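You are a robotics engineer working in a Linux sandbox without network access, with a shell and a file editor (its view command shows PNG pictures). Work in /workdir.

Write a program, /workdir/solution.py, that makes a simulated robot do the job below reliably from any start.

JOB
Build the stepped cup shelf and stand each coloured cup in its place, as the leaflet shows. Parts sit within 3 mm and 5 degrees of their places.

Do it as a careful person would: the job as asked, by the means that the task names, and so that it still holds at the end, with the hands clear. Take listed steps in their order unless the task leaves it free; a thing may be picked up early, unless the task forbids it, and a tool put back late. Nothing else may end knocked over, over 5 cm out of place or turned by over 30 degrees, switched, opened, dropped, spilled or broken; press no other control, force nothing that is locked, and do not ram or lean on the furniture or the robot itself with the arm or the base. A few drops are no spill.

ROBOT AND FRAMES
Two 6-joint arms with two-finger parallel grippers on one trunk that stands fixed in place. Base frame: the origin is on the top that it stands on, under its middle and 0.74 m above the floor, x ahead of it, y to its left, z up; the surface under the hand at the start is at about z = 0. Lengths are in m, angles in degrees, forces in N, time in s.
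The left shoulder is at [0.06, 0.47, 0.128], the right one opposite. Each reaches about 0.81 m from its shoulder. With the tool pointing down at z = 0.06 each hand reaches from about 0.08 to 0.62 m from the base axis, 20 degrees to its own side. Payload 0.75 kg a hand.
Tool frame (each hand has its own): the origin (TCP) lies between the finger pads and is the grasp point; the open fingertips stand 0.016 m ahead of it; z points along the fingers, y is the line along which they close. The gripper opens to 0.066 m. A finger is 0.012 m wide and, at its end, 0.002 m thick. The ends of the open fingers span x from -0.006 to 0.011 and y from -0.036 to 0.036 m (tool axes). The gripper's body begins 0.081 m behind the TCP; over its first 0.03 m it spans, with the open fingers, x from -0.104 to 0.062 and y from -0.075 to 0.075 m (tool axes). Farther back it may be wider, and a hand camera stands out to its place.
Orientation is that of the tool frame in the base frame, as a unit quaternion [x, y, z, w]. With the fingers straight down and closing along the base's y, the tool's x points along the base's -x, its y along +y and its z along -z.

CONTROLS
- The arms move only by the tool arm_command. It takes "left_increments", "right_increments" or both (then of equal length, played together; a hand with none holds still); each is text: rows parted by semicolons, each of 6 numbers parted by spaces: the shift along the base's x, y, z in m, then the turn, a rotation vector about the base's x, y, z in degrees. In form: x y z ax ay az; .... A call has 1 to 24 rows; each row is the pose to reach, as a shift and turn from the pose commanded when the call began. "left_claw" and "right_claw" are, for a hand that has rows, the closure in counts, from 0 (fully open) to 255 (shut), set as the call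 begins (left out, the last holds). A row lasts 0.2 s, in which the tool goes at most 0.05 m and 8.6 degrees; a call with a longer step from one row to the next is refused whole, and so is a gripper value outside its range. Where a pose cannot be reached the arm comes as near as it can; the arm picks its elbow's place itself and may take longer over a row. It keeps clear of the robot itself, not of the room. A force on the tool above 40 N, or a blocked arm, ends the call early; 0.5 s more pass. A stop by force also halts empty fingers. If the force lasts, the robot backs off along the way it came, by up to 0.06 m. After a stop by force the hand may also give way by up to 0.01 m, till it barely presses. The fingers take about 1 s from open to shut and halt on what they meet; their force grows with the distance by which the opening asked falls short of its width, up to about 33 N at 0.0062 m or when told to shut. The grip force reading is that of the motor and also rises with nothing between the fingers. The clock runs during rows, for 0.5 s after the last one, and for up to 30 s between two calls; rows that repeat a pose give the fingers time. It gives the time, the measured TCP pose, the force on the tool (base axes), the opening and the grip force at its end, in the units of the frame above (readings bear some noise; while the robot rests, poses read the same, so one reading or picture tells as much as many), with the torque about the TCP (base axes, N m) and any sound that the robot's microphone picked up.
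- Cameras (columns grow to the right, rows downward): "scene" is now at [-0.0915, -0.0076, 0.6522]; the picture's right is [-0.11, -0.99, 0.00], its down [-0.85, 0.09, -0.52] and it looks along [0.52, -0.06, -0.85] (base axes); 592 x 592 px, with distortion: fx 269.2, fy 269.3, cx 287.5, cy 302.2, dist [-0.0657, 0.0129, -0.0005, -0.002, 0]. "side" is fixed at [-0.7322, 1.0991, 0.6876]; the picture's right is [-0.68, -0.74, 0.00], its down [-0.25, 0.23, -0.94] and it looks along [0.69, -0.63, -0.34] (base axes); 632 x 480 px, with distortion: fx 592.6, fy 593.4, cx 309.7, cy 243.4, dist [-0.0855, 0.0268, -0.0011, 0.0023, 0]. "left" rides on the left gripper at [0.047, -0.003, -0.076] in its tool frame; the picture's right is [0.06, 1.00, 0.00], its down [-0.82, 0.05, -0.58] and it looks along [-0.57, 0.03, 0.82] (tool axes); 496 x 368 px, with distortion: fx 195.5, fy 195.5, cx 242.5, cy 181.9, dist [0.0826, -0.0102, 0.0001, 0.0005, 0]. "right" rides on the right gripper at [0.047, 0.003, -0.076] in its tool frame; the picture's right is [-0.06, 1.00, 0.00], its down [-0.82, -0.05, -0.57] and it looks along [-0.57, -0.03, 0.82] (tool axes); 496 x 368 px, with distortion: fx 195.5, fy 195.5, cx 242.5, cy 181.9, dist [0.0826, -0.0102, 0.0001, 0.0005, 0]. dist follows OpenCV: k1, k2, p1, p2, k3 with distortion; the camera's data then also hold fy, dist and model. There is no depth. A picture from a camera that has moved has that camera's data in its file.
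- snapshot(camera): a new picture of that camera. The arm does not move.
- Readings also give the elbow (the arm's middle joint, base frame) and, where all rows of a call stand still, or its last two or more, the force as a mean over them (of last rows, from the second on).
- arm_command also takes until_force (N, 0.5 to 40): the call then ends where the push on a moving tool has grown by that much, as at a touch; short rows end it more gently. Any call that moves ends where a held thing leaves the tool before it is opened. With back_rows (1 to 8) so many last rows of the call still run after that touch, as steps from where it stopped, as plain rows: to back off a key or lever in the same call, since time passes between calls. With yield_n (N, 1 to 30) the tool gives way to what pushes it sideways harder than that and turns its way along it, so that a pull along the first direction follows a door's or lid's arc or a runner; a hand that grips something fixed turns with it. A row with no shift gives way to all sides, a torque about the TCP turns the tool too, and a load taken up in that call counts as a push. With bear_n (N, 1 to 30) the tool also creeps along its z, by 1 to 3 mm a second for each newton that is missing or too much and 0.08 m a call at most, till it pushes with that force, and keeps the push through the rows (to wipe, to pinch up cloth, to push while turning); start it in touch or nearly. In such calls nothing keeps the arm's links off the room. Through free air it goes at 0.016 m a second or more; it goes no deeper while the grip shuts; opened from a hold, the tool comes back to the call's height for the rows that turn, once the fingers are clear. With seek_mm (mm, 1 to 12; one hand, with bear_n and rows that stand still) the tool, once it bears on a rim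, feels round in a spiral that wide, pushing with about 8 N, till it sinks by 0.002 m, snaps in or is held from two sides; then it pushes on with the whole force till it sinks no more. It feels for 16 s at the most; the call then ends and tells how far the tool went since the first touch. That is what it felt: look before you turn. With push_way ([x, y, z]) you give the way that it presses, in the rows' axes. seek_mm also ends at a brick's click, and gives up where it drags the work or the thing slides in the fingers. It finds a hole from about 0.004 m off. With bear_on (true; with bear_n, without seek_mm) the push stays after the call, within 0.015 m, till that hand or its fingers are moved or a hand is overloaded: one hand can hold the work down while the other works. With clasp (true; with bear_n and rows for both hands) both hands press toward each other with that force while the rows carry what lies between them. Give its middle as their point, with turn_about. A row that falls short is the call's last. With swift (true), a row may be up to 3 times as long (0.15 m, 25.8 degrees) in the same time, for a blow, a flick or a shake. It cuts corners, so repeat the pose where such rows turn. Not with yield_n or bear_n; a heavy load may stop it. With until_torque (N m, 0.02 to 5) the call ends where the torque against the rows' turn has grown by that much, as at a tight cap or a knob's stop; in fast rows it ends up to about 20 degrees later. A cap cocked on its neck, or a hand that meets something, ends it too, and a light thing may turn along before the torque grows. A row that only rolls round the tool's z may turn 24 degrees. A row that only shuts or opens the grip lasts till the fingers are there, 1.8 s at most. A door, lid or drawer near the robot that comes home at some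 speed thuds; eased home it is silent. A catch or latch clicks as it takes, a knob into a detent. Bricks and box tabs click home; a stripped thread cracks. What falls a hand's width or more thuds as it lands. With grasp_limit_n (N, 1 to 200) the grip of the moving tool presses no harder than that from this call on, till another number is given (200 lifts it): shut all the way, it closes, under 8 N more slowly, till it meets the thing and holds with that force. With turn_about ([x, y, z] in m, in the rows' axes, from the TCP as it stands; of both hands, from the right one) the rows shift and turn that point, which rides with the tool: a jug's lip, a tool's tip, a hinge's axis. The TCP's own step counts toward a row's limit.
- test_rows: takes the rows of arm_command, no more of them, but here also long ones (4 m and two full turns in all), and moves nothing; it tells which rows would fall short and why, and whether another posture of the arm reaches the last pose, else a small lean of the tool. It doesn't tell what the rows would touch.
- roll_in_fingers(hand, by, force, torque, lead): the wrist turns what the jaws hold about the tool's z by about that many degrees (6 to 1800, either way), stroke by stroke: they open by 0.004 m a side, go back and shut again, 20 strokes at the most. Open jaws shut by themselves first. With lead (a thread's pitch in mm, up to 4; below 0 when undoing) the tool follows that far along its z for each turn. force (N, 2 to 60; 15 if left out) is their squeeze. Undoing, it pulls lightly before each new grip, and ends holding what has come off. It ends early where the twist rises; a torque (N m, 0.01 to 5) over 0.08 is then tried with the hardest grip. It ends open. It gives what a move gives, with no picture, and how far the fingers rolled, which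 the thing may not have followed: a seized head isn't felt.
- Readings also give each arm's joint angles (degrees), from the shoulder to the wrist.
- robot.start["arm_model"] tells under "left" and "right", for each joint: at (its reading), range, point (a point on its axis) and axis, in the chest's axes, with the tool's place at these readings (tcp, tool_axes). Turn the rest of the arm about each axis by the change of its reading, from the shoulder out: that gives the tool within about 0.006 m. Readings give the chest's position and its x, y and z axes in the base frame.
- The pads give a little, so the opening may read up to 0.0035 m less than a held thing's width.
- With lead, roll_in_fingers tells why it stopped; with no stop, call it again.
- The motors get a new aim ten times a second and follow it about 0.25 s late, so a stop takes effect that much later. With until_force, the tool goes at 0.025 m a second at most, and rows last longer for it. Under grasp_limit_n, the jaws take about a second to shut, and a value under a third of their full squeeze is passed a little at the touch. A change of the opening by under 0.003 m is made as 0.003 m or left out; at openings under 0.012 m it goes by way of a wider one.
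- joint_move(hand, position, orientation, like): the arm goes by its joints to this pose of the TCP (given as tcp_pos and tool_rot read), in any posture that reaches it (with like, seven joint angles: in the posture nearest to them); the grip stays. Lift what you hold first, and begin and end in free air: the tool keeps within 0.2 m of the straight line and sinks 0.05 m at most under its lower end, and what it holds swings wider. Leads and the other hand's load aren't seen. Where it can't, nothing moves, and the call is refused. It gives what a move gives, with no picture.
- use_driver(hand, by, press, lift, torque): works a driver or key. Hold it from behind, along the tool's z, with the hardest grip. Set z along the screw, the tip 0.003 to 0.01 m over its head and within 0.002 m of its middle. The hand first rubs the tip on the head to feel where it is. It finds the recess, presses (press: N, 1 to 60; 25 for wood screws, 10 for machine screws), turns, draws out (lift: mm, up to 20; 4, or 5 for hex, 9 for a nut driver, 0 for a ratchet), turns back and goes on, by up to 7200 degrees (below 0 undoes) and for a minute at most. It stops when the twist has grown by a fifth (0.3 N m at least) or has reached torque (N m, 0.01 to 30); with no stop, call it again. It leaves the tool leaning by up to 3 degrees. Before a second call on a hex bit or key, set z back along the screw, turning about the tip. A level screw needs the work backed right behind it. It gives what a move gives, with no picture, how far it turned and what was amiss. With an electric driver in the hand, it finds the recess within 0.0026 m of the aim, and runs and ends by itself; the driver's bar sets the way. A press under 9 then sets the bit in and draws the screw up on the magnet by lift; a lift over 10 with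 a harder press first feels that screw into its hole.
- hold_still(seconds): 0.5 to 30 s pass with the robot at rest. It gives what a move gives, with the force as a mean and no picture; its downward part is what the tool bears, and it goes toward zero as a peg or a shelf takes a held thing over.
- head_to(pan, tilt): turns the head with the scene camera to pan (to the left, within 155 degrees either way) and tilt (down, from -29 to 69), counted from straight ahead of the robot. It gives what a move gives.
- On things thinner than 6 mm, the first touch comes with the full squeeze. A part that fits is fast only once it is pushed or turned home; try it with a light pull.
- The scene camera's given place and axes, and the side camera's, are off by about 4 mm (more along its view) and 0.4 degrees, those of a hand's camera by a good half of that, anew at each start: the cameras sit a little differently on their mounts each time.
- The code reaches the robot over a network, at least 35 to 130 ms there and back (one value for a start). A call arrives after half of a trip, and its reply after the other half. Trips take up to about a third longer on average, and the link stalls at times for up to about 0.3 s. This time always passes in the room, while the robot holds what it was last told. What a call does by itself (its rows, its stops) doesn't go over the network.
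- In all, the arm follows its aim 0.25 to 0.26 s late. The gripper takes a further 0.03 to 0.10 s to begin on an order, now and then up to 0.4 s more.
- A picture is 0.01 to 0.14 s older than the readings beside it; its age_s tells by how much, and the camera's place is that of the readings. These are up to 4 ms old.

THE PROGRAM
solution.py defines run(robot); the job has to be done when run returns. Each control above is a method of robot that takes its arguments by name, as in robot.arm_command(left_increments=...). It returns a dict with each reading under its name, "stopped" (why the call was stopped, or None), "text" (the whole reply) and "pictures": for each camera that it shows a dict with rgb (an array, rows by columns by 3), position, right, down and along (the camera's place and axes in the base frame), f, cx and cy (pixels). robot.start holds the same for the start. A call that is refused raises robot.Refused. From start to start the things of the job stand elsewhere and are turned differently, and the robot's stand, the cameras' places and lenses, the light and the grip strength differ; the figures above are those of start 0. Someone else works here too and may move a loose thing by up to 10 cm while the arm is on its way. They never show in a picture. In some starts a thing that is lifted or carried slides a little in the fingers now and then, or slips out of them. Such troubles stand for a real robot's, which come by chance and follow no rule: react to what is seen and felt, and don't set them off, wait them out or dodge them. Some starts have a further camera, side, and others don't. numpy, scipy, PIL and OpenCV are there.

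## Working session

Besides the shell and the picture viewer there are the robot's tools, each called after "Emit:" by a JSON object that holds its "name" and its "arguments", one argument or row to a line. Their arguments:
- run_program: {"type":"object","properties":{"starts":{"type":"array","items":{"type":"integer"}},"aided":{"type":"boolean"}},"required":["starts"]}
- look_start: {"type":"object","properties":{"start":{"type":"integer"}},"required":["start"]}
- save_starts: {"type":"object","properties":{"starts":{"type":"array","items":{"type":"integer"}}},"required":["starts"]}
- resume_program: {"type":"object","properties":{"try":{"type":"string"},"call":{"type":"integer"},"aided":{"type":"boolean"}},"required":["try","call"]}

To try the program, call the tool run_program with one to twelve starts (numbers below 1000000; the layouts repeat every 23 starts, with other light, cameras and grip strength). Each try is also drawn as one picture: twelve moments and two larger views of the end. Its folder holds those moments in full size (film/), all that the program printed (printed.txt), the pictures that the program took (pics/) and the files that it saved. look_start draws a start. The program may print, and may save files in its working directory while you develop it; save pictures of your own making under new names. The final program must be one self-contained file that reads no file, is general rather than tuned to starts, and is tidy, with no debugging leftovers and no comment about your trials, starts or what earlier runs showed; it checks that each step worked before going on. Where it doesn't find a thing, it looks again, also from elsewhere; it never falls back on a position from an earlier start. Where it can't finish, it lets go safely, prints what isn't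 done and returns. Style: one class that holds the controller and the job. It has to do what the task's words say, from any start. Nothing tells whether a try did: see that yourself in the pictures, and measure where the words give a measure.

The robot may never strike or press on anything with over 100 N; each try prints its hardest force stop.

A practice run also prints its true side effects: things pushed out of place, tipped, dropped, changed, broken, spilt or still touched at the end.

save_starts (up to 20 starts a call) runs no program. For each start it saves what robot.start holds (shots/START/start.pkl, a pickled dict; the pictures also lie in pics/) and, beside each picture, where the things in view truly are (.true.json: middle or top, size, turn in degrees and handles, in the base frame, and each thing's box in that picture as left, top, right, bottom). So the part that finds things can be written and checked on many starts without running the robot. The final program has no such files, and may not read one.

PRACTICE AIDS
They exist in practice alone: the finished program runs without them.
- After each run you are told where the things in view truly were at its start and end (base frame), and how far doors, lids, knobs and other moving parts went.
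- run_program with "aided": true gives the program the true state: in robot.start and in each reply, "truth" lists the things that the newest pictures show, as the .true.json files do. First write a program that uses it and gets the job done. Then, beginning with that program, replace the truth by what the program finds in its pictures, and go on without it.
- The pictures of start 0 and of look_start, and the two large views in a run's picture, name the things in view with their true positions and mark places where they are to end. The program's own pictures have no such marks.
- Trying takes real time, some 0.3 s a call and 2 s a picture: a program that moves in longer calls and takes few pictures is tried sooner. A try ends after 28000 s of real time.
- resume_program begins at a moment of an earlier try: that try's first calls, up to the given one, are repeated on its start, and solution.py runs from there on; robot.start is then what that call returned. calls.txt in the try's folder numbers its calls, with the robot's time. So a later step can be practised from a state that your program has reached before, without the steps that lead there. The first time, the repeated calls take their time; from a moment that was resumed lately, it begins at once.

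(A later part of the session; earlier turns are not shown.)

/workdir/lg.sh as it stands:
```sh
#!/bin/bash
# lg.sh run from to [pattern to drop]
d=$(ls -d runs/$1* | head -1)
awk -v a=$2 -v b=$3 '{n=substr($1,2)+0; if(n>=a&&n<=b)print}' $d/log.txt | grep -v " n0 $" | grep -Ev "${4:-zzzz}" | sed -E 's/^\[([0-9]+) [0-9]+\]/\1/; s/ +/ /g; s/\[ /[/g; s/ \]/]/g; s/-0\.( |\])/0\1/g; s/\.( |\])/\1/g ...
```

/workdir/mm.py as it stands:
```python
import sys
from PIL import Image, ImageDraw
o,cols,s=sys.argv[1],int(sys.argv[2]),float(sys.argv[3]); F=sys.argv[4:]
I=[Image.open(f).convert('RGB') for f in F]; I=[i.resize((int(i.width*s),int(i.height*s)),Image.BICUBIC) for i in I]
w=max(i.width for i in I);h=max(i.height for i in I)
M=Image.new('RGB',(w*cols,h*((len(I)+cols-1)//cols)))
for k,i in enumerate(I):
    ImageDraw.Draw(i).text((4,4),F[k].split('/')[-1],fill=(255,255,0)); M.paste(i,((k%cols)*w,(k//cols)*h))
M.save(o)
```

Emit:
{"name": "run_program", "arguments": {
  "starts": [0,1,3,6,4,9,10,11],
  "aided": true
}}

```text
start 0: the program ran to its end; ended at 971 s after 522 calls; force stops 0; side effects: none; picture: runs/017_start0/film.png
truly, at the start (base frame, m): shelf plinth middle [0.257, -0.046, 0.012], turned 2.0 degrees; shelf upright middle [0.423, 0.333, 0.044], turned -93.0 degrees; shelf upright middle [0.42, 0.284, 0.044], turned -93.0 degrees; shelf upright middle [0.417, 0.234, 0.044], turned -93.0 degrees; glazed cup middle [0.085, 0.06, 0.015], turned -143.0 degrees; glazed cup middle [0.319, 0.19, 0.015], turned -2.0 degrees; long shelf board middle [0.399, -0.362, 0.018], turned -4.0 degrees; shelf upright middle [0.414, 0.184, 0.044], turned -93.0 degrees; shelf upright middle [0.511, 0.328, 0.044], turned -93.0 degrees;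 shelf upright middle [0.508, 0.278, 0.044], turned -93.0 degrees; glazed cup middle [0.333, 0.375, 0.015], turned -89.0 degrees; glazed cup middle [0.291, 0.102, 0.015], turned -134.0 degrees; medium shelf board middle [0.409, -0.549, 0.013], turned 109.0 degrees; shelf upright middle [0.505, 0.229, 0.044], turned -93.0 degrees; shelf upright middle [0.502, 0.179, 0.044], turned -93.0 degrees; glazed cup middle [0.13, 0.292, 0.015], turned -81.0 degrees
truly, at the end (base frame, m): shelf plinth middle [0.171, 0.024, 0.012], turned -78.0 degrees; shelf upright middle [0.193, -0.085, 0.12], turned 102.0 degrees; shelf upright middle [0.197, -0.106, 0.052], turned 102.0 degrees; shelf upright middle [0.165, 0.053, 0.052], turned 102.0 degrees; glazed cup middle [0.154, 0.104, 0.039], turned 169.0 degrees; glazed cup middle [0.16, 0.071, 0.243], turned -37.0 degrees; long shelf board middle [0.171, 0.023, 0.086], turned -78.0 degrees; shelf upright middle [0.144, 0.153, 0.052], turned 102.0 degrees; shelf upright middle [0.169, 0.031, 0.188], turned -78.0 degrees; shelf upright middle [0.152, 0.109, 0.188], turned -78.0 degrees; glazed cup middle [0.16, 0.068, 0.107], turned -152.0 degrees; glazed cup middle [0.184, -0.041, 0.107], turned -136.0 degrees; medium shelf board middle [0.17, 0.023, 0.154], turned -78.0 degrees; shelf upright middle [0.175, 0.003, 0.12], turned -78.0 degrees; shelf upright middle [0.148, 0.131, 0.12], turned -78.0 degrees; glazed cup middle [0.185, -0.041, 0.175], turned 171.0 degrees
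worst cup 1.8 wood 1.5 tilt 0 built 17
calls 522 t 970.4

start 1: the program ran to its end; ended at 1036 s after 579 calls; force stops 0; side effects: none; picture: runs/017_start1/film.png
truly, at the start (base frame, m): shelf plinth middle [0.32, -0.027, 0.012], turned -92.0 degrees; shelf upright middle [0.395, 0.34, 0.044], turned -87.0 degrees; shelf upright middle [0.397, 0.29, 0.044], turned -87.0 degrees; shelf upright middle [0.4, 0.24, 0.044], turned -87.0 degrees; glazed cup middle [0.604, 0.291, 0.015], turned 127.0 degrees; glazed cup middle [0.171, 0.091, 0.015], turned -159.0 degrees; long shelf board middle [0.158, -0.131, 0.006], turned -95.0 degrees; shelf upright middle [0.403, 0.19, 0.044], turned -87.0 degrees; shelf upright middle [0.482, 0.345, 0.044], turned -87.0 degrees; shelf upright middle [0.485, 0.295, 0.044], turned -87.0 degrees; glazed cup middle [0.268, 0.414, 0.015], turned 25.0 degrees; glazed cup middle [0.451, 0.027, 0.015], turned 59.0 degrees; medium shelf board middle [0.219, -0.43, 0.006], turned -93.0 degrees; shelf upright middle [0.488, 0.245, 0.044], turned -87.0 degrees; shelf upright middle [0.491, 0.195, 0.044], turned -87.0 degrees; glazed cup middle [0.22, 0.233, 0.015], turned 131.0 degrees
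truly, at the end (base frame, m): shelf plinth middle [0.204, 0.031, 0.012], turned -91.0 degrees; shelf upright middle [0.203, -0.08, 0.12], turned -91.0 degrees; shelf upright middle [0.203, -0.101, 0.052], turned -91.0 degrees; shelf upright middle [0.204, 0.061, 0.052], turned -91.0 degrees; glazed cup middle [0.206, 0.112, 0.039], turned 65.0 degrees; glazed cup middle [0.203, -0.02, 0.039], turned 111.0 degrees; long shelf board middle [0.204, 0.03, 0.086], turned -91.0 degrees; shelf upright middle [0.205, 0.163, 0.052], turned -91.0 degrees; shelf upright middle [0.204, 0.038, 0.188], turned -91.0 degrees; shelf upright middle [0.205, 0.118, 0.188], turned -91.0 degrees; glazed cup middle [0.205, 0.076, 0.107], turned -66.0 degrees; glazed cup middle [0.205, -0.034, 0.107], turned 31.0 degrees; medium shelf board middle [0.204, 0.03, 0.154], turned -91.0 degrees; shelf upright middle [0.204, 0.01, 0.12], turned -91.0 degrees; shelf upright middle [0.205, 0.14, 0.12], turned -91.0 degrees; glazed cup middle [0.204, -0.034, 0.175], turned 128.0 degrees
[32] slide a finger came down on something beside long part
[37] slide long part lies otherwise than planned
[42] slide long part lies otherwise than planned
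[50] slide long part has moved
worst cup 1.6 wood 1.0 tilt 0 built 17
calls 579 t 1036.1

start 3: the program ran to its end; ended at 1096 s after 559 calls; force stops 0; side effects: none; picture: runs/017_start3/film.png
truly, at the start (base frame, m): shelf plinth middle [0.312, 0.018, 0.012], turned -95.0 degrees; shelf upright middle [0.368, 0.395, 0.044], turned -103.0 degrees; shelf upright middle [0.357, 0.346, 0.044], turned -103.0 degrees; shelf upright middle [0.346, 0.297, 0.044], turned -103.0 degrees; glazed cup middle [0.15, -0.037, 0.015], turned 123.0 degrees; glazed cup middle [0.338, 0.5, 0.015], turned 109.0 degrees; long shelf board middle [0.348, -0.312, 0.018], turned 4.0 degrees; shelf upright middle [0.335, 0.249, 0.044], turned -103.0 degrees; shelf upright middle [0.454, 0.375, 0.044], turned -103.0 degrees; shelf upright middle [0.443, 0.327, 0.044], turned -103.0 degrees; glazed cup middle [0.099, 0.15, 0.015], turned 105.0 degrees; glazed cup middle [0.208, 0.415, 0.015], turned -17.0 degrees; medium shelf board middle [0.317, -0.487, 0.014], turned -127.0 degrees; shelf upright middle [0.432, 0.278, 0.044], turned -103.0 degrees; shelf upright middle [0.421, 0.229, 0.044], turned -103.0 degrees; glazed cup middle [0.06, 0.222, 0.015], turned -154.0 degrees
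truly, at the end (base frame, m): shelf plinth middle [0.205, 0.031, 0.012], turned -90.0 degrees; shelf upright middle [0.205, 0.119, 0.188], turned 90.0 degrees; shelf upright middle [0.205, 0.011, 0.12], turned 90.0 degrees; shelf upright middle [0.204, -0.101, 0.052], turned 90.0 degrees; glazed cup middle [0.206, 0.114, 0.039], turned 75.0 degrees; glazed cup middle [0.205, 0.079, 0.243], turned 32.0 degrees; long shelf board middle [0.205, 0.031, 0.086], turned -91.0 degrees; shelf upright middle [0.206, 0.163, 0.052], turned 90.0 degrees; shelf upright middle [0.205, 0.039, 0.188], turned 90.0 degrees; shelf upright middle [0.204, -0.079, 0.12], turned 90.0 degrees; glazed cup middle [0.204, 0.076, 0.107], turned 88.0 degrees; glazed cup middle [0.203, -0.034, 0.107], turned -93.0 degrees; medium shelf board middle [0.205, 0.031, 0.154], turned -90.0 degrees; shelf upright middle [0.205, 0.141, 0.12], turned 89.0 degrees; shelf upright middle [0.205, 0.061, 0.052], turned -90.0 degrees; glazed cup middle [0.205, -0.034, 0.175], turned 133.0 degrees
[317] build 9 left arm has stopped short: out of reach
[324] build 9 left arm has stopped short: out of reach
worst cup 2.1 wood 0.6 tilt 0 built 17
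calls 559 t 1096.3

start 6: the program ran to its end; ended at 1038 s after 519 calls; force stops 0; side effects: none; picture: runs/017_start6/film.png
truly, at the start (base frame, m): shelf plinth middle [0.226, -0.008, 0.012], turned -13.0 degrees; shelf upright middle [0.346, 0.275, 0.044], turned -88.0 degrees; shelf upright middle [0.349, 0.225, 0.044], turned -88.0 degrees; shelf upright middle [0.351, 0.175, 0.044], turned -88.0 degrees; glazed cup middle [0.361, 0.367, 0.015], turned 111.0 degrees; glazed cup middle [0.145, 0.303, 0.015], turned 177.0 degrees; long shelf board middle [0.287, -0.308, 0.018], turned 1.0 degrees; shelf upright middle [0.353, 0.125, 0.044], turned -88.0 degrees; shelf upright middle [0.434, 0.279, 0.044], turned -88.0 degrees; shelf upright middle [0.436, 0.229, 0.044], turned -88.0 degrees; glazed cup middle [0.238, 0.199, 0.015], turned -158.0 degrees; glazed cup middle [0.651, 0.192, 0.015], turned -166.0 degrees; medium shelf board middle [0.309, -0.475, 0.018], turned 15.0 degrees; shelf upright middle [0.439, 0.179, 0.044], turned -88.0 degrees; shelf upright middle [0.441, 0.129, 0.044], turned -88.0 degrees; glazed cup middle [0.448, 0.367, 0.015], turned 11.0 degrees
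truly, at the end (base frame, m): shelf plinth middle [0.169, 0.032, 0.012], turned -85.0 degrees; shelf upright middle [0.17, 0.011, 0.12], turned -86.0 degrees; shelf upright middle [0.179, -0.1, 0.052], turned -86.0 degrees; shelf upright middle [0.167, 0.061, 0.052], turned -86.0 degrees; glazed cup middle [0.161, 0.113, 0.039], turned 12.0 degrees; glazed cup middle [0.165, 0.079, 0.243], turned 166.0 degrees; long shelf board middle [0.169, 0.031, 0.086], turned -86.0 degrees; shelf upright middle [0.159, 0.163, 0.052], turned -86.0 degrees; shelf upright middle [0.167, 0.04, 0.188], turned 95.0 degrees; shelf upright middle [0.161, 0.119, 0.188], turned -85.0 degrees; glazed cup middle [0.167, 0.077, 0.107], turned 103.0 degrees; glazed cup middle [0.173, -0.033, 0.107], turned -11.0 degrees; medium shelf board middle [0.168, 0.032, 0.154], turned -86.0 degrees; shelf upright middle [0.177, -0.078, 0.12], turned 94.0 degrees; shelf upright middle [0.16, 0.141, 0.12], turned -86.0 degrees; glazed cup middle [0.174, -0.034, 0.175], turned -119.0 degrees
[63] slide short part has moved
worst cup 1.7 wood 1.4 tilt 0 built 17
calls 519 t 1037.7

start 4: the program ran to its end; ended at 981 s after 512 calls; force stops 0; side effects: none; picture: runs/017_start4/film.png
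truly, at the start (base frame, m): shelf plinth middle [0.339, -0.028, 0.012], turned -91.0 degrees; shelf upright middle [0.43, 0.325, 0.044], turned -89.0 degrees; shelf upright middle [0.431, 0.275, 0.044], turned -89.0 degrees; shelf upright middle [0.432, 0.225, 0.044], turned -89.0 degrees; glazed cup middle [0.249, 0.184, 0.015], turned 13.0 degrees; glazed cup middle [0.203, 0.101, 0.015], turned 103.0 degrees; long shelf board middle [0.435, -0.564, 0.006], turned 9.0 degrees; shelf upright middle [0.433, 0.175, 0.044], turned -89.0 degrees; shelf upright middle [0.518, 0.326, 0.044], turned -89.0 degrees; shelf upright middle [0.519, 0.276, 0.044], turned -89.0 degrees; glazed cup middle [0.456, -0.104, 0.015], turned -142.0 degrees; glazed cup middle [0.457, 0.054, 0.015], turned 32.0 degrees; medium shelf board middle [0.331, -0.247, 0.018], turned -6.0 degrees; shelf upright middle [0.52, 0.227, 0.044], turned -89.0 degrees; shelf upright middle [0.521, 0.177, 0.044], turned -89.0 degrees; glazed cup middle [0.231, 0.02, 0.015], turned 71.0 degrees
truly, at the end (base frame, m): shelf plinth middle [0.199, 0.029, 0.012], turned -91.0 degrees; shelf upright middle [0.199, 0.008, 0.12], turned 89.0 degrees; shelf upright middle [0.197, -0.104, 0.052], turned 89.0 degrees; shelf upright middle [0.2, 0.058, 0.052], turned 89.0 degrees; glazed cup middle [0.201, 0.108, 0.039], turned 13.0 degrees; glazed cup middle [0.198, -0.022, 0.039], turned 100.0 degrees; long shelf board middle [0.2, 0.028, 0.086], turned -91.0 degrees; shelf upright middle [0.202, 0.16, 0.052], turned -91.0 degrees; shelf upright middle [0.2, 0.036, 0.188], turned -91.0 degrees; shelf upright middle [0.201, 0.116, 0.188], turned -91.0 degrees; glazed cup middle [0.199, 0.074, 0.107],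 turned -97.0 degrees; glazed cup middle [0.199, -0.036, 0.107], turned -16.0 degrees; medium shelf board middle [0.2, 0.028, 0.154], turned -91.0 degrees; shelf upright middle [0.197, -0.082, 0.12], turned -91.0 degrees; shelf upright middle [0.202, 0.138, 0.12], turned -91.0 degrees; glazed cup middle [0.199, -0.037, 0.175], turned 70.0 degrees
[352] build 10 yellow part has moved
worst cup 2.0 wood 1.4 tilt 0 built 17
calls 512 t 980.8

start 9: the program ran to its end; ended at 910 s after 503 calls; force stops 0; side effects: curio board0 is still touched; picture: runs/017_start9/film.png
truly, at the start (base frame, m): shelf plinth middle [0.297, -0.039, 0.012], turned -107.0 degrees; shelf upright middle [0.347, 0.315, 0.044], turned -90.0 degrees; shelf upright middle [0.347, 0.265, 0.044], turned -90.0 degrees; shelf upright middle [0.346, 0.215, 0.044], turned -90.0 degrees; glazed cup middle [0.569, 0.311, 0.015], turned -163.0 degrees; glazed cup middle [0.442, 0.085, 0.015], turned -147.0 degrees; long shelf board middle [0.364, -0.39, 0.018], turned -1.0 degrees; shelf upright middle [0.346, 0.165, 0.044], turned -90.0 degrees; shelf upright middle [0.435, 0.314, 0.044], turned -90.0 degrees; shelf upright middle [0.435, 0.264, 0.044], turned -90.0 degrees; glazed cup middle [0.06, 0.274, 0.015], turned 152.0 degrees; glazed cup middle [0.177, 0.29, 0.015], turned 64.0 degrees; medium shelf board middle [0.42, -0.533, 0.016], turned -29.0 degrees; shelf upright middle [0.434, 0.214, 0.044], turned -90.0 degrees; shelf upright middle [0.434, 0.164, 0.044], turned -90.0 degrees; glazed cup middle [0.252, 0.232, 0.015], turned -172.0 degrees
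truly, at the end (base frame, m): shelf plinth middle [0.192, 0.03, 0.012], turned -86.0 degrees; shelf upright middle [0.346, 0.316, 0.044], turned -91.0 degrees; shelf upright middle [0.346, 0.266, 0.044], turned -91.0 degrees; shelf upright middle [0.107, 0.055, 0.035], turned 94.0 degrees; glazed cup middle [0.184, 0.101, 0.039], turned 3.0 degrees; glazed cup middle [0.194, -0.021, 0.039], turned 50.0 degrees; long shelf board middle [0.282, -0.477, 0.295], turned -1.0 degrees; shelf upright middle [0.183, 0.162, 0.052], turned 94.0 degrees; shelf upright middle [0.434, 0.315, 0.044], turned -91.0 degrees; shelf upright middle [0.434, 0.265, 0.044], turned -91.0 degrees; glazed cup middle [0.06, 0.274, 0.015], turned 152.0 degrees; glazed cup middle [0.177, 0.29, 0.015], turned 64.0 degrees; medium shelf board middle [0.42, -0.533, 0.016], turned -29.0 degrees; shelf upright middle [0.433, 0.215, 0.044], turned -91.0 degrees; shelf upright middle [0.013, -0.115, 0.029], turned 94.0 degrees; glazed cup middle [0.252, 0.232, 0.015], turned -172.0 degrees
[144] build 3 shelf is not where it was
[172] build 4 shelf is not where it was
[335] build 5 long part does not go home
[397] build 5 right hand does not get to its place
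[401] recover the shelf is not where it was
[414] recover the shelf is not where it was
[425] recover the shelf is not where it was
[436] recover the shelf is not where it was
[447] recover the shelf is not where it was
[458] recover the shelf is not where it was
[469] recover the shelf is not where it was
[480] recover the shelf is not where it was
[491] recover the shelf is not where it was
[502] recover the shelf is not where it was
FAILED 
  File "solution.py", line 1232, in persist
    raise RuntimeError(trouble or "it takes too many tries")
RuntimeError: the shelf is not where it was

worst cup 170.6 wood 485.1 tilt 103 built 5
calls 503 t 909.8

start 10: the program ran to its end; ended at 1097 s after 591 calls; force stops 0; side effects: none; picture: runs/017_start10/film.png
truly, at the start (base frame, m): shelf plinth middle [0.348, -0.148, 0.012], turned -88.0 degrees; shelf upright middle [0.337, 0.287, 0.044], turned -91.0 degrees; shelf upright middle [0.337, 0.237, 0.044], turned -91.0 degrees; shelf upright middle [0.336, 0.187, 0.044], turned -91.0 degrees; glazed cup middle [0.579, 0.298, 0.015], turned -179.0 degrees; glazed cup middle [0.189, 0.089, 0.015], turned 101.0 degrees; long shelf board middle [0.355, -0.475, 0.018], turned 0.0 degrees; shelf upright middle [0.336, 0.137, 0.044], turned -91.0 degrees; shelf upright middle [0.425, 0.286, 0.044], turned -91.0 degrees; shelf upright middle [0.425, 0.236, 0.044], turned -91.0 degrees; glazed cup middle [0.145, -0.157, 0.015], turned -55.0 degrees; glazed cup middle [0.23, -0.134, 0.015], turned -120.0 degrees; medium shelf board middle [0.262, -0.65, 0.006], turned 125.0 degrees; shelf upright middle [0.424, 0.186, 0.044], turned -91.0 degrees; shelf upright middle [0.424, 0.136, 0.044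], turned -91.0 degrees; glazed cup middle [0.461, -0.072, 0.015], turned 23.0 degrees
truly, at the end (base frame, m): shelf plinth middle [0.206, 0.029, 0.012], turned -87.0 degrees; shelf upright middle [0.211, -0.081, 0.12], turned 93.0 degrees; shelf upright middle [0.201, 0.139, 0.12], turned -87.0 degrees; shelf upright middle [0.205, 0.059, 0.052], turned 93.0 degrees; glazed cup middle [0.203, 0.11, 0.039], turned -133.0 degrees; glazed cup middle [0.208, -0.023, 0.039], turned 44.0 degrees; long shelf board middle [0.206, 0.029, 0.086], turned -87.0 degrees; shelf upright middle [0.2, 0.161, 0.052], turned 93.0 degrees; shelf upright middle [0.206, 0.037, 0.188], turned 93.0 degrees; shelf upright middle [0.202, 0.117, 0.188], turned 93.0 degrees; glazed cup middle [0.205, 0.074, 0.107], turned -99.0 degrees; glazed cup middle [0.21, -0.036, 0.107], turned 139.0 degrees; medium shelf board middle [0.206, 0.029, 0.154], turned -87.0 degrees; shelf upright middle [0.207, 0.009, 0.12], turned -87.0 degrees; shelf upright middle [0.213, -0.103, 0.052], turned 93.0 degrees; glazed cup middle [0.208, -0.036, 0.175], turned 56.0 degrees
worst cup 1.2 wood 0.8 tilt 0 built 17
calls 591 t 1097.2

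start 11: the program ran to its end; ended at 979 s after 526 calls; force stops 0; side effects: none; picture: runs/017_start11/film.png
truly, at the start (base frame, m): shelf plinth middle [0.169, -0.058, 0.012], turned 92.0 degrees; shelf upright middle [0.326, 0.28, 0.044], turned -94.0 degrees; shelf upright middle [0.323, 0.231, 0.044], turned -94.0 degrees; shelf upright middle [0.319, 0.181, 0.044], turned -94.0 degrees; glazed cup middle [0.39, 0.452, 0.015], turned -125.0 degrees; glazed cup middle [0.036, 0.087, 0.015], turned 152.0 degrees; long shelf board middle [0.378, -0.38, 0.018], turned 4.0 degrees; shelf upright middle [0.315, 0.131, 0.044], turned -94.0 degrees; shelf upright middle [0.414, 0.274, 0.044], turned -94.0 degrees; shelf upright middle [0.41, 0.224, 0.044], turned -94.0 degrees; glazed cup middle [0.194, 0.232, 0.015], turned 79.0 degrees; glazed cup middle [0.226, 0.151, 0.015], turned -93.0 degrees; medium shelf board middle [0.414, -0.197, 0.014], turned 77.0 degrees; shelf upright middle [0.407, 0.174, 0.044], turned -94.0 degrees; shelf upright middle [0.403, 0.124, 0.044], turned -94.0 degrees; glazed cup middle [0.292, 0.387, 0.015], turned 174.0 degrees
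truly, at the end (base frame, m): shelf plinth middle [0.174, 0.05, 0.012], turned 89.0 degrees; shelf upright middle [0.174, 0.16, 0.12], turned 89.0 degrees; shelf upright middle [0.175, 0.182, 0.052], turned -91.0 degrees; shelf upright middle [0.173, 0.02, 0.052], turned -91.0 degrees; glazed cup middle [0.172, -0.031, 0.039], turned 159.0 degrees; glazed cup middle [0.173, 0.004, 0.243], turned 143.0 degrees; long shelf board middle [0.173, 0.05, 0.086], turned 89.0 degrees; shelf upright middle [0.172, -0.082, 0.052], turned 89.0 degrees; shelf upright middle [0.173, 0.042, 0.188], turned 89.0 degrees; shelf upright middle [0.172, -0.038, 0.188], turned 89.0 degrees; glazed cup middle [0.172, 0.004, 0.107], turned 106.0 degrees; glazed cup middle [0.174, 0.115, 0.107], turned -21.0 degrees; medium shelf board middle [0.173, 0.05, 0.154], turned 89.0 degrees; shelf upright middle [0.173, 0.07, 0.12], turned -91.0 degrees; shelf upright middle [0.171, -0.06, 0.12], turned -91.0 degrees; glazed cup middle [0.173, 0.114, 0.175], turned 127.0 degrees
[93] make_ white part has moved
worst cup 2.2 wood 1.5 tilt 0 built 17
calls 526 t 979.1
```

```bash
cd /workdir; ./lg.sh 017_start9 0 200 "TEXT|fit (upright 8|green|red|white|blue|yellow|long|short|medium|fingers)|settle|claw" | cut -c1-120 | head -130
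```

```text
3 travel left [280 480 300] room 160
5 travel right [280 -480 300] room 160
6 locate leaflet True [(0.48, 0.81), (0.44, 0.81)] [503.6 -101 3.8]
6 locate plinth True [(0.89, 0.63)] [297.7 -37.8 11.1]
6 locate long True [(0.81, 0.63), (0.7, 0.28)] [366.8 -391.1 11.4]
6 locate upright True [(0.68, 0.44)] [435.4 166 42.8]
6 locate medium True [(0.81, 0.52), (0.8, 0.52)] [421 -531.2 12.8]
6 locate short True [(0.82, 0.49)] [405.3 -293.4 11.8]
6 locate blue True [(0.58, 0.41)] [569.6 311.7 15.3]
6 locate red True [(0.6, 0.42)] [251.9 233.5 15.4]
6 locate green True [(0.65, 0.5)] [176.8 291.2 15.5]
6 locate yellow True [(0.67, 0.42)] [60.4 273.8 15.6]
6 locate white True [(0.64, 0.39), (0.57, 0.45)] [443.5 86.9 15.3]
6 locate white True [(0.57, 0.45)] [330.2 434.5 15.4]
6 ===== calibrate right cpu 11
8 travel right [243.3 -144.1 224.2] room 159
9 fit plinth 1 m0.53 n158 [-2.3 -9 4.8 -0.5 0.3 -0.2]
9 look right shelf True off [-0.2 0.4 0.4 -0.6 -0.5 0 0 0 0.1 0 0 0] w65.9
9 plinth true-est [2.5 3.4 0 0.8]
10 travel right [267.8 -65.9 160.3] room 115
11 fit plinth 1 m0.63 n240 [0.6 0.6 -4.2 0 0.6 0.3]
11 look right shelf True off [0 -0.2 0.2 -0.9 0.8 1.2 0.3 0.1 0 0 0.1 0] w65.9
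11 plinth true-est [-4.3 3.6 0 1.4]
13 travel right [276.5 -86.1 127] room 78
14 fit plinth 1 m0.63 n195 [-0.4 2 0.5 -0.5 -0.1 -0.2]
14 look right shelf True off [0.2 -0.2 0.3 -1.6 0.7 1.3 0 0.2 0.1 -0.1 -0.1 0] w65.9
14 plinth true-est [-3.7 0.6 0 1.3]
14 fit plinth 1 m0.64 n197 [0.2 0.1 0.2 0 0 0]
14 fit plinth 1 m0.27 n201 [-0.1 -0.1 0.2 0 0 0]
14 measure plinth [(133.2, 14.9, 0.64), (118.8, -0.4, 0.27)]
14 ===== calibrate left cpu 12
16 travel right [280 -480 300] room 75
18 travel left [248.2 66.8 224.9] room 126
19 fit plinth 1 m0.59 n243 [-0.3 -5.1 1.1 -1.8 -1.5 2.6]
19 look left shelf True off [-0.6 0.3 -0.1 1.6 -0.4 2.1 -0.1 -0.1 0 0 0 0] w65.9
19 plinth true-est [-2.7 1.3 0 1.3]
20 travel left [292.3 -4.8 161.7] room 113
21 fit plinth 1 m0.61 n222 [-0.7 -0.1 1.5 -0.5 -0.2 -0.1]
21 look left shelf True off [-0.8 0.4 0.1 2 -0.9 1.8 0 0.2 0 -0.1 0.1 0] w65.9
21 plinth true-est [-2.9 -0.5 0 1.3]
23 travel left [273.8 2.5 126.2] room 76
24 fit plinth 1 m0.46 n562 [-0.9 1.5 0.3 -0.1 -0.3 0]
24 look left shelf True off [-1.1 0.5 -0.1 2.3 -0.8 1.5 0.6 0.1 -0.2 -0.3 0.2 0] w65.9
24 plinth true-est [-2.7 -0.9 0 1.3]
24 fit plinth 1 m0.48 n561 [-0.3 0.1 -0.2 0.2 -0.2 -0.1]
24 fit plinth 1 m0.47 n564 [0.3 -0.1 -0.2 -0.2 0.2 0]
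24 measure plinth [(296.0, 30.1, 0.48), (284.4, 17.0, 0.47)]
24 ===== slide_plinth cpu 13
26 travel left [339.2 95 68.5] room 10
27 fit plinth 1 m0.29 n294 [-0.2 0.1 -0.9 0 0.3 0]
27 look left shelf True off [-1 0.6 -0.2 2.2 -0.7 1.7 0.6 -0.1 -0.1 -0.4 0.2 0] w65.9
27 plinth true-est [-2.8 -1.1 0 1.4]
30 follow 1 miss [0.7 -1.5] F [-0.5 1.6 3.5]
32 follow 12 miss [5.3 -0.6] F [4.4 -6.9 -3.7]
34 RECOVER
35 follow 1 miss [1.2 -1.7] F [0.6 0.5 -3]
38 travel left [158.7 142.7 225] room 41
39 fit plinth 1 m0.68 n276 [0.7 2.1 0.7 0 0 0.7]
39 ===== slide_plinth cpu 15
39 ===== make_room cpu 15
42 ===== build_in 0 cpu 18
42 PICK upright left lean 10 ease 0.59 cost 0.22 [345.7 163.2 42]
44 travel left [345.4 164.1 108.3] room 18
45 fit plinth 1 m0.03 n191 [0.2 1.1 -0.3 0.1 -0.1 -0.1]
45 look left shelf False off [-1 0.4 0 2.2 -0.8 1.6 0.6 -0.1 0 -0.4 0.2 0] w65.5
45 plinth true-est [-1.2 1.5 0 1.3]
45 fit upright 1 m0.48 n133 [0.1 0 -0.1 0.1 -0.1 0.2]
49 follow 1 miss [0.7 -0.8] F [0.2 -0.5 2.1]
51 follow 1 miss [1.3 -0.2] F [0.7 -1 -2.5]
51 PUT upright 
53 travel left [184.5 159.5 105.2] room 28
54 fit upright 1 m0.33 n194 [-0.3 0 -0.1 0.3 1.1 0]
54 fit upright 1 m0.34 n193 [-0.3 0 -0.1 0.3 1.1 0.1]
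54 fit upright 1 m0.33 n193 [-0.3 0 7.9 0.3 1.2 0.1]
54 fit upright 1 m0.20 n170 [-0.8 0 9.8 -0.2 9.2 0]
54 fit upright 1 m0.18 n178 [-0.7 0.2 11 0.1 2.9 -0.1]
54 fit plinth 1 m0.45 n264 [0.6 -0.9 -0.2 0.1 0 -0.1]
54 look left shelf True off [-0.9 0.5 -0.1 2 -0.9 1.7 0.4 0.1 -0.2 -0.4 0.3 0] w56.9
54 plinth true-est [-2.5 1.8 0 1.3]
54 held true-est [-3.3 -0.3 0.5] yaw 94/-86.6 tilt 0/1.1
59 follow 1 miss [4.5 6] F [-2.3 3.6 18.4]
61 fit upright 1 m0.35 n199 [-0.5 0 1 0 3.6 -0.1]
61 fit upright 1 m0.35 n198 [-0.6 0 1 -0.1 3.6 -0.1]
61 fit upright 1 m0.36 n197 [-0.5 0 8.9 0 3.6 -0.1]
61 fit upright 1 m0.19 n186 [-2.3 0.1 -1.7 0.1 7.1 0.1]
61 fit upright 1 m0.17 n181 [-1.4 0.1 8 0.1 1.6 0]
61 fit plinth 1 m0.48 n261 [0.1 -0.5 -0.1 0 0 0.1]
61 look left shelf True off [-0.9 0.5 -0.1 2 -0.9 1.7 0.4 0.2 -0.4 -0.4 0.3 0] w56.9
61 plinth true-est [-2.7 2 0 1.2]
61 held true-est [-2.7 -0.4 0.2] yaw 93/-87.5 tilt 3/3.4
64 follow 1 miss [5.2 6.9] F [-1.5 2.8 16.9]
66 fit upright 1 m0.34 n182 [-0.6 0.1 1.1 -0.3 3.4 -0.3]
66 fit upright 1 m0.33 n182 [-0.6 0.2 1.2 -0.5 3.4 -1.1]
66 fit upright 1 m0.34 n180 [-0.6 0.2 9.1 -0.4 3.4 -0.8]
66 fit upright 1 m0.19 n191 [-1.6 0 -0.1 -0.1 5.5 0]
66 fit upright 1 m0.20 n189 [-1.5 0.1 7.8 0 5.6 0]
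66 fit plinth 1 m0.47 n265 [0.3 -0.1 0.1 0 0 0.1]
66 look left shelf True off [-0.9 0.5 -0.1 2 -0.9 1.7 0.4 0.2 -0.4 -0.4 0.3 0] w56.9
66 plinth true-est [-2.9 2.1 0 1.2]
66 held true-est [-2.6 -0.7 -0.9] yaw 93/-87.7 tilt 4/3.1
72 follow 1 miss [5.8 7.5] F [-1.3 2.8 16.4]
74 fit upright 1 m0.33 n184 [-0.1 0 -0.2 -0.2 3.6 0.1]
74 fit upright 1 m0.34 n180 [-0.2 0 -0.2 -0.2 4 0.2]
74 fit upright 1 m0.33 n183 [-0.1 0 7.8 -0.2 4 0]
74 fit upright 1 m0.21 n176 [-1.8 -0.1 0.9 -0.4 7.8 0.1]
74 fit upright 1 m0.21 n177 [-1.7 0 8.8 -0.3 7.8 0.1]
74 fit plinth 1 m0.44 n267 [0 -0.1 0.1 0 0 0.1]
74 look left shelf True off [-0.9 0.5 0 2 -0.9 1.7 0.5 0.2 -0.3 -0.4 0.3 0] w56.9
74 plinth true-est [-2.9 2.2 0 1.1]
74 held true-est [-2.7 0 -0.1] yaw 94/-86.9 tilt 5/3.2
79 follow 1 miss [0.7 -0.7] F [-1.2 -1.1 2.7]
80 follow 1 miss [0.9 1.7] F [0 4.7 12.7]
82 follow 1 miss [2.6 1.3] F [0.7 0.2 -3.5]
83 fit plinth 1 m0.49 n336 [-0.2 0.4 0.2 0 0 0]
83 look left shelf True off [-1 0.5 0 2 -0.9 1.6 0.5 0.1 -0.1 -0.4 0.3 0] w65.9
83 plinth true-est [-2.5 2.3 0 1.1]
83 fit upright 1 m0.34 n149 [0 -0.5 0.1 -0.2 -0.2 0.5]
83 SITS upright True [-0.6 0.2 -0.7 0 0.3]
83 ===== build_in 1 cpu 22
83 PICK upright left lean 10 ease 0.57 cost 0.23 [346.4 215.1 41.1]
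86 travel left [346.7 216.5 107.4] room 18
87 fit plinth 2 m0.04 n79 [-0.5 -2 0.9 -0.3 0 0]
87 fit upright 7 m0.47 n549 [0.2 1.5 -0.3 0.1 0.1 -0.1]
87 look left shelf False off [-1 0.5 0 2 -0.9 1.6 0.5 0.1 -0.1 -0.4 0.3 0] w65.9
87 plinth true-est [-2.5 2.3 0 1.1]
87 fit upright 1 m0.47 n126 [0.2 0 -0.1 0 -0.1 0.2]
94 follow 1 miss [0.7 1.4] F [0.7 -0.4 2]
96 follow 1 miss [0.8 1.6] F [0.4 0.4 -4.4]
96 PUT upright 
98 travel left [188.4 56.7 107.4] room 28
```

```bash
cd /workdir; ./lg.sh 017_start9 128 215 "TEXT|fit (upright|green|red|white|blue|yellow|long|short|medium|fingers)|settle|claw|follow" | cut -c1-120 | head -70; ls runs/017_start9/o01[2-9]*; python3 mm.py v/m.png 2 0.75 runs/017_start9/o0144.jpg runs/017_start9/o0172.jpg
```

```text
133 fit plinth 3 m0.45 n66 [0 0.1 0.2 0 0 0]
133 look left shelf True off [-1 0.5 0.2 2 -1.1 1.3 0 0 -0.5 -0.4 0.3 0] w65.9
133 plinth true-est [-2.5 1.6 0 0.7]
133 SITS upright True [0.6 0.1 -0.1 0.2 0.5]
133 ===== build_in 3 cpu 26
133 PICK white left lean 0 ease 0.44 cost 0.35 [443.5 86.9 15.3]
136 travel left [443.5 89.4 75.3] room 28
137 fit plinth 4 m0.30 n19 [0 -0.2 0.2 0 0 0]
137 look left shelf False off [-1 0.5 0.2 2 -1.1 1.3 0 0 -0.5 -0.4 0.3 0] w65.9
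137 plinth true-est [-2.5 1.6 0 0.7]
142 PUT white 
143 travel left [194.8 -20.9 85.6] room 36
144 fit plinth 4 m0.19 n207 [-0.2 -1.2 -0.3 0 -0.1 0]
144 TROUBLE the shelf is not where it was
144 RECOVER
147 travel left [280 480 300] room 36
149 travel right [163.9 -89 252.3] room 136
150 fit plinth 4 m0.47 n386 [-0.9 0.1 -0.4 -0.2 0 -0.2]
150 PUT white 
152 travel right [280 -480 300] room 134
154 travel left [195.3 -25.4 85.8] room 30
155 fit plinth 4 m0.50 n190 [0.7 -0.6 -0.5 0 0 -0.1]
155 look left shelf True off [-1 0.4 0.2 2.1 -1.1 1.3 0.1 0.1 -0.6 -0.4 0.3 0] w38.4
155 plinth true-est [-1.4 1.6 0 1]
155 held true-est [-1.7 1 0.4] yaw 50/-72.1 tilt 1/0.2
161 fit plinth 4 m0.49 n233 [0.4 0.2 -0.1 0 0 0.1]
161 look left shelf True off [-1.1 0.4 0.2 2.1 -1.1 1.3 0.3 0 -0.6 -0.4 0.2 0] w65.5
161 plinth true-est [-1.8 1.9 0 1]
161 SITS white True [0.2 -0.1 0.1 -0.2 -0.2]
161 ===== build_in 4 cpu 29
161 PICK blue left lean 0 ease 0.42 cost 0.36 [569.6 311.7 15.3]
163 travel left [568.3 313.9 75.3] room 28
164 look left shelf False off [-1.1 0.4 0.2 2.1 -1.1 1.3 0.3 0 -0.6 -0.4 0.2 0] w65.5
164 plinth true-est [-1.8 1.9 0 1]
169 PUT blue 
171 travel left [187 111.2 86.5] room 16
172 fit plinth 5 m0.17 n336 [-1.2 -1.7 0.1 -0.1 0 0]
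172 TROUBLE the shelf is not where it was
172 RECOVER
175 travel left [280 480 300] room 28
177 travel right [163.7 -88.3 252.4] room 135
178 fit plinth 5 m0.45 n380 [-0.2 -0.2 -0.2 -0.1 0 -0.2]
178 PUT blue 
180 travel right [280 -480 300] room 136
182 travel left [187.2 106.2 86.2] room 21
183 fit plinth 5 m0.43 n375 [0.1 -0.9 -0.5 0 0 0.2]
183 look left shelf True off [-1.1 0.5 0.2 2.1 -1.1 1.2 0.3 0.2 -1 -0.4 0.2 0] w37.6
183 plinth true-est [-1.7 2.6 0 0.9]
183 held true-est [-1.6 0.7 1.1] yaw 4/-72.3 tilt 1/0.5
192 fit plinth 5 m0.38 n484 [-0.2 0.2 -0.1 0 0 0]
192 look left shelf True off [-1.1 0.5 0.2 2.1 -1.1 1.2 0.3 0.1 -1 -0.4 0.2 0] w65.5
192 plinth true-est [-1.7 2.5 0 0.9]
192 SITS blue True [0.6 -0.1 -0.5 0.2 -0.4]
192 ===== build_in 5 cpu 33
194 travel left [280 480 300] room 26
197 travel right [189.8 24.3 132.9] room 29
198 fit plinth 6 m0.46 n349 [1.4 0.5 -0.5 -0.2 0.1 0.1]
198 look right shelf True off [0.3 -0.3 0.3 -1.9 0.6 1.2 0.8 0 0.1 -0.2 -0.1 0] w65.9
198 plinth true-est [-2.5 2.5 0 0.9]
198 PICK long right lean -10 ease 0.85 cost 0.19 [366.8 -391.1 11.4]
200 travel right [370.4 -391.1 73.4] room 27
201 look right shelf False off [0.3 -0.3 0.3 -1.9 0.6 1.2 0.8 0 0.1 -0.2 -0.1 0] w65.9
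201 plinth true-est [-2.5 2.5 0 0.9]
201 measure long [(165.3, 50.0, 0.58), (120.7, 4.0, 0.27)]
205 PUT long 
207 travel right [264.7 27.6 134.4] room 30
208 fit plinth 6 m0.48 n215 [-0.3 -0.2 0.2 -0.1 0 0]
208 look right shelf True off [0.2 -0.2 0.2 -2 0.6 1.1 0.8 0.1 0.1 -0.2 -0.1 0] w57.3
208 plinth true-est [-2.2 2 0 0.8]
208 held true-est [-3 0.2 0.3] yaw -86/-87.1 tilt 0/0.1
runs/017_start9/o0122.jpg
runs/017_start9/o0133.jpg
runs/017_start9/o0137.jpg
runs/017_start9/o0144.jpg
runs/017_start9/o0150.jpg
runs/017_start9/o0155.jpg
runs/017_start9/o0161.jpg
runs/017_start9/o0164.jpg
runs/017_start9/o0172.jpg
runs/017_start9/o0178.jpg
runs/017_start9/o0183.jpg
runs/017_start9/o0192.jpg
runs/017_start9/o0198.jpg
```

View /workdir/v/m.png

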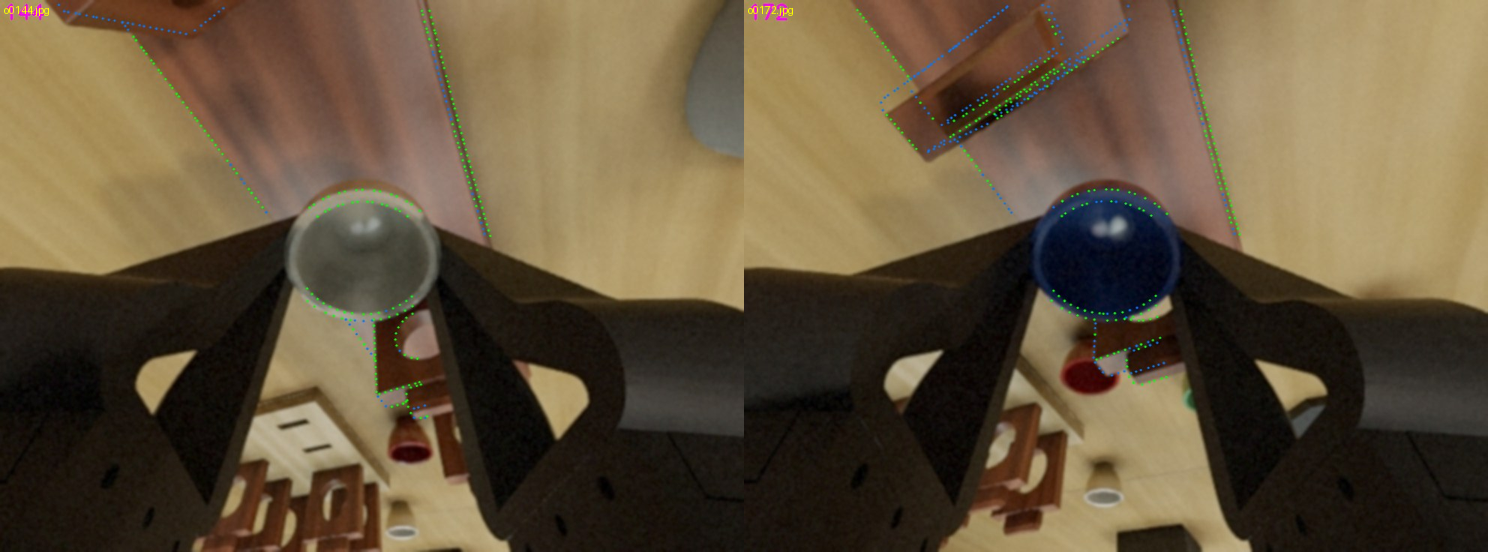

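```bash
cd /workdir; ./lg.sh 017_start9 205 402 "TEXT|fit (upright|green|red|white|blue|yellow|short|medium|fingers)|claw|look" | cut -c1-100 | head -120 | awk '{printf "%s | ", $0} /follow/{print ""}' | cut -c1-330
```

```text
205 follow 1 miss [1.9 -1.5] F [-0.1 0.2 -5.4] | 
205 PUT long  | 207 travel right [264.7 27.6 134.4] room 30 | 208 fit long 1 m0.57 n291 [-0.2 0.1 1.1 0.1 0.3 -0.3] | 208 fit plinth 6 m0.48 n215 [-0.3 -0.2 0.2 -0.1 0 0] | 208 plinth true-est [-2.2 2 0 0.8] | 208 held true-est [-3 0.2 0.3] yaw -86/-87.1 tilt 0/0.1 | 214 settle 5 [0.4 -0.8] | 215 follow 1 miss [3.4 6.5] F [1.2 4
217 fit long 1 m0.59 n289 [0 0 0.1 0.1 1.5 0] | 217 fit plinth 6 m0.44 n210 [0 -0.1 -0.3 0 -0.1 0.1] | 217 plinth true-est [-2.1 1.9 0 0.8] | 217 held true-est [-2.4 0.3 -0.4] yaw -86/-87.2 tilt 2/1.6 | 219 settle 1 [0.8 1.8] | 220 follow 1 miss [2.8 7.5] F [-0.1 2.7 7.4] | 
222 fit long 1 m0.57 n287 [0 0 0 0 0 0] | 222 fit plinth 6 m0.45 n212 [-0.2 -0.1 -0.2 0 -0.1 0.1] | 222 plinth true-est [-1.9 1.9 0 0.7] | 222 held true-est [-2.8 0 -0.7] yaw -86/-87.0 tilt 0/0.0 | 224 settle 1 [0.6 1.4] | 225 follow 1 miss [2.9 7.9] F [0.5 3.9 7.9] | 
227 fit long 1 m0.57 n289 [0 0 0 0 0.4 0] | 227 fit plinth 6 m0.47 n216 [0.2 -0.2 -0.1 0 -0.1 0.1] | 227 plinth true-est [-2 1.9 0 0.6] | 227 held true-est [-3.1 0.2 -0.5] yaw -86/-87.1 tilt 0/0.4 | 230 settle 2 [0.5 -0.5] | 231 follow 1 miss [3.2 8.6] F [1.6 5 10.4] | 
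233 fit long 1 m0.57 n290 [0 0 0.1 0 -0.5 0] | 233 fit plinth 6 m0.46 n212 [0.2 0 -0.2 0 -0.1 0.1] | 233 plinth true-est [-2 1.8 0 0.6] | 233 held true-est [-3.4 -0.5 -0.7] yaw -86/-87.0 tilt 1/0.5 | 237 settle 3 [0.6 -0.2] | 238 follow 1 miss [2.2 4.2] F [0 1.5 3.3] | 
239 follow 1 miss [3.3 9.2] F [0.1 4 10.9] | 
241 fit long 1 m0.58 n282 [0.1 0 0 -0.1 1.7 0] | 241 fit plinth 6 m0.46 n215 [-0.2 -0.1 -0.1 0 0 0.1] | 241 plinth true-est [-1.8 1.8 0 0.5] | 241 held true-est [-3.1 -0.5 -0.6] yaw -86/-87.0 tilt 1/1.7 | 247 settle 5 [0.5 0] | 248 follow 1 miss [4.5 7.7] F [0.9 5.6 9.7] | 
250 fit long 1 m0.59 n281 [0 0 0 0 0.9 0] | 250 fit plinth 6 m0.44 n213 [0 -0.2 0 0 0 0] | 250 plinth true-est [-1.7 1.9 0 0.5] | 250 held true-est [-2.6 -0.1 -1.6] yaw -86/-86.7 tilt 1/1.0 | 254 settle 3 [0.2 0.7] | 255 follow 1 miss [3.6 8.5] F [0.9 3 9.4] | 
257 fit long 1 m0.58 n282 [0 0 0.1 0 0 0] | 257 fit plinth 6 m0.43 n210 [0.4 0 -0.1 0 0 0.1] | 257 plinth true-est [-1.9 1.9 0 0.4] | 257 held true-est [-3.6 0.4 -1.4] yaw -86/-86.6 tilt 0/0.1 | 263 settle 5 [0.6 -0.2] | 264 follow 1 miss [4.6 9] F [-0.5 5 11.8] | 
266 fit long 1 m0.58 n284 [0 0 0.1 0.1 -0.2 0] | 266 fit plinth 6 m0.45 n206 [0 -0.1 -0.1 0 0 0] | 266 plinth true-est [-1.8 1.9 0 0.4] | 266 held true-est [-3.6 0.2 -1.5] yaw -86/-86.7 tilt 1/0.5 | 269 settle 2 [0.8 -1.2] | 270 follow 1 miss [2.2 3.9] F [-1.6 -2.5 4.7] | 
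271 follow 1 miss [4 9.3] F [-0.2 2.9 12.3] | 
273 fit long 1 m0.60 n275 [0.1 0 0.1 0 1.9 -0.1] | 273 fit plinth 6 m0.47 n205 [0 0.1 0 0 0 0] | 273 plinth true-est [-1.8 1.8 0 0.4] | 273 held true-est [-3 -0.1 -1.1] yaw -86/-86.7 tilt 1/1.8 | 282 settle 8 [0.4 -0.1] | 283 follow 1 miss [3.2 9] F [1.5 4.8 11.7] | 
285 fit long 1 m0.60 n276 [0 0 0 0.1 -0.3 0] | 285 fit plinth 6 m0.46 n184 [0.3 0 0 0 0 0] | 285 plinth true-est [-1.9 1.8 0 0.4] | 285 held true-est [-3.1 -0.5 -1.3] yaw -86/-86.5 tilt 1/0.5 | 293 settle 7 [0.6 0.4] | 294 follow 1 miss [4.1 7.2] F [0.9 4.8 10.6] | 
296 fit long 1 m0.59 n270 [0.1 0 0.2 0 3 0] | 296 fit plinth 6 m0.47 n233 [0 -0.1 -0.1 0 0 0] | 296 plinth true-est [-1.9 1.8 0 0.4] | 296 held true-est [-3.1 0.1 -1.2] yaw -85/-86.1 tilt 2/2.9 | 298 settle 1 [0.7 -0.4] | 299 follow 1 miss [3.5 9.4] F [1.7 5.9 12.8] | 
301 fit long 1 m0.61 n270 [0 0 0.1 -0.1 -0.3 0] | 301 fit plinth 6 m0.43 n148 [-0.1 -0.2 0.1 0 0 0] | 301 plinth true-est [-1.8 1.9 0 0.3] | 301 held true-est [-2.8 0.1 -1.9] yaw -86/-86.4 tilt 1/0.6 | 305 settle 3 [0.5 0.2] | 306 follow 1 miss [3.3 7] F [1.1 4.8 12.5] | 
308 fit long 1 m0.60 n262 [0 -0.1 0.5 -0.2 3.2 0.1] | 308 fit plinth 6 m0.45 n155 [-0.1 0.2 0 0 0 0] | 308 plinth true-est [-1.7 1.8 0 0.3] | 308 held true-est [-2.5 0.3 -2.5] yaw -86/-86.4 tilt 3/3.2 | 315 settle 6 [0.7 0.5] | 316 follow 1 miss [2.7 9.4] F [1.9 6 13.2] | 
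318 fit long 1 m0.59 n261 [0.2 0.1 -0.3 0 -0.1 -0.1] | 318 fit plinth 6 m0.43 n169 [0.1 0.3 0 0 0 0] | 318 plinth true-est [-1.8 1.6 0 0.3] | 318 held true-est [-3.3 -0.6 -1.3] yaw -86/-86.7 tilt 1/0.5 | 320 settle 1 [0.7 -1.3] | 321 follow 1 miss [1.1 4.3] F [1.2 5.3 1.6] | 
322 follow 1 miss [3.3 9] F [2 2.8 12.4] | 
324 fit long 1 m0.58 n268 [0 0.1 -0.1 -0.1 -2.9 0] | 324 fit plinth 6 m0.39 n151 [0.1 0.1 -0.1 0 0 0] | 324 plinth true-est [-1.9 1.5 0 0.3] | 324 held true-est [-3.1 -0.5 -1.6] yaw -86/-86.5 tilt 3/3.1 | 333 settle 8 [0.6 -0.8] | 334 follow 1 miss [3.6 8.9] F [-0.2 4.6 12.3] | 
335 TROUBLE the long part does not go home | 335 RECOVER | 336 follow 1 miss [0.8 -1.6] F [-4 -9.8 -4] | 
336 PUT long [360.6 -392.4 16.6] | 339 travel right [362.8 -392.7 63.6] room 22 | 340 fit long 1 m0.61 n269 [0.1 0 0.3 -0.1 -0.2 0] | 340 plinth true-est [-1.9 1.5 0 0.3] | 340 held true-est [-3.1 2.5 -0.4] yaw -1/-1.8 tilt 1/0.4 | 341 settle 1 [1.3 0.5] | 343 follow 1 miss [1 0.2] F [-0.9 -1 -3.7] | 
343 ===== build_in 5 cpu 41 | 345 travel right [190.8 25.5 133.5] room 27 | 346 fit plinth 6 m0.44 n283 [0 0.1 0.1 0 0 -0.1] | 346 plinth true-est [-1.9 1.5 0 0.4] | 346 PICK long right lean 0 ease 0.77 cost 0.18 [361 -392.2 18.6] | 348 travel right [363.5 -392.2 81.1] room 27 | 349 plinth true-est [-1.9 1.5 0 0.4] | 349 fit lon
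```

```bash
cd /workdir; python3 mm.py v/m.png 2 0.75 runs/017_start9/o0198.jpg runs/017_start9/o0208.jpg $(ls runs/017_start9/o02[1-9]* | sed -n '3p;9p')
```

```text
(no output)
```

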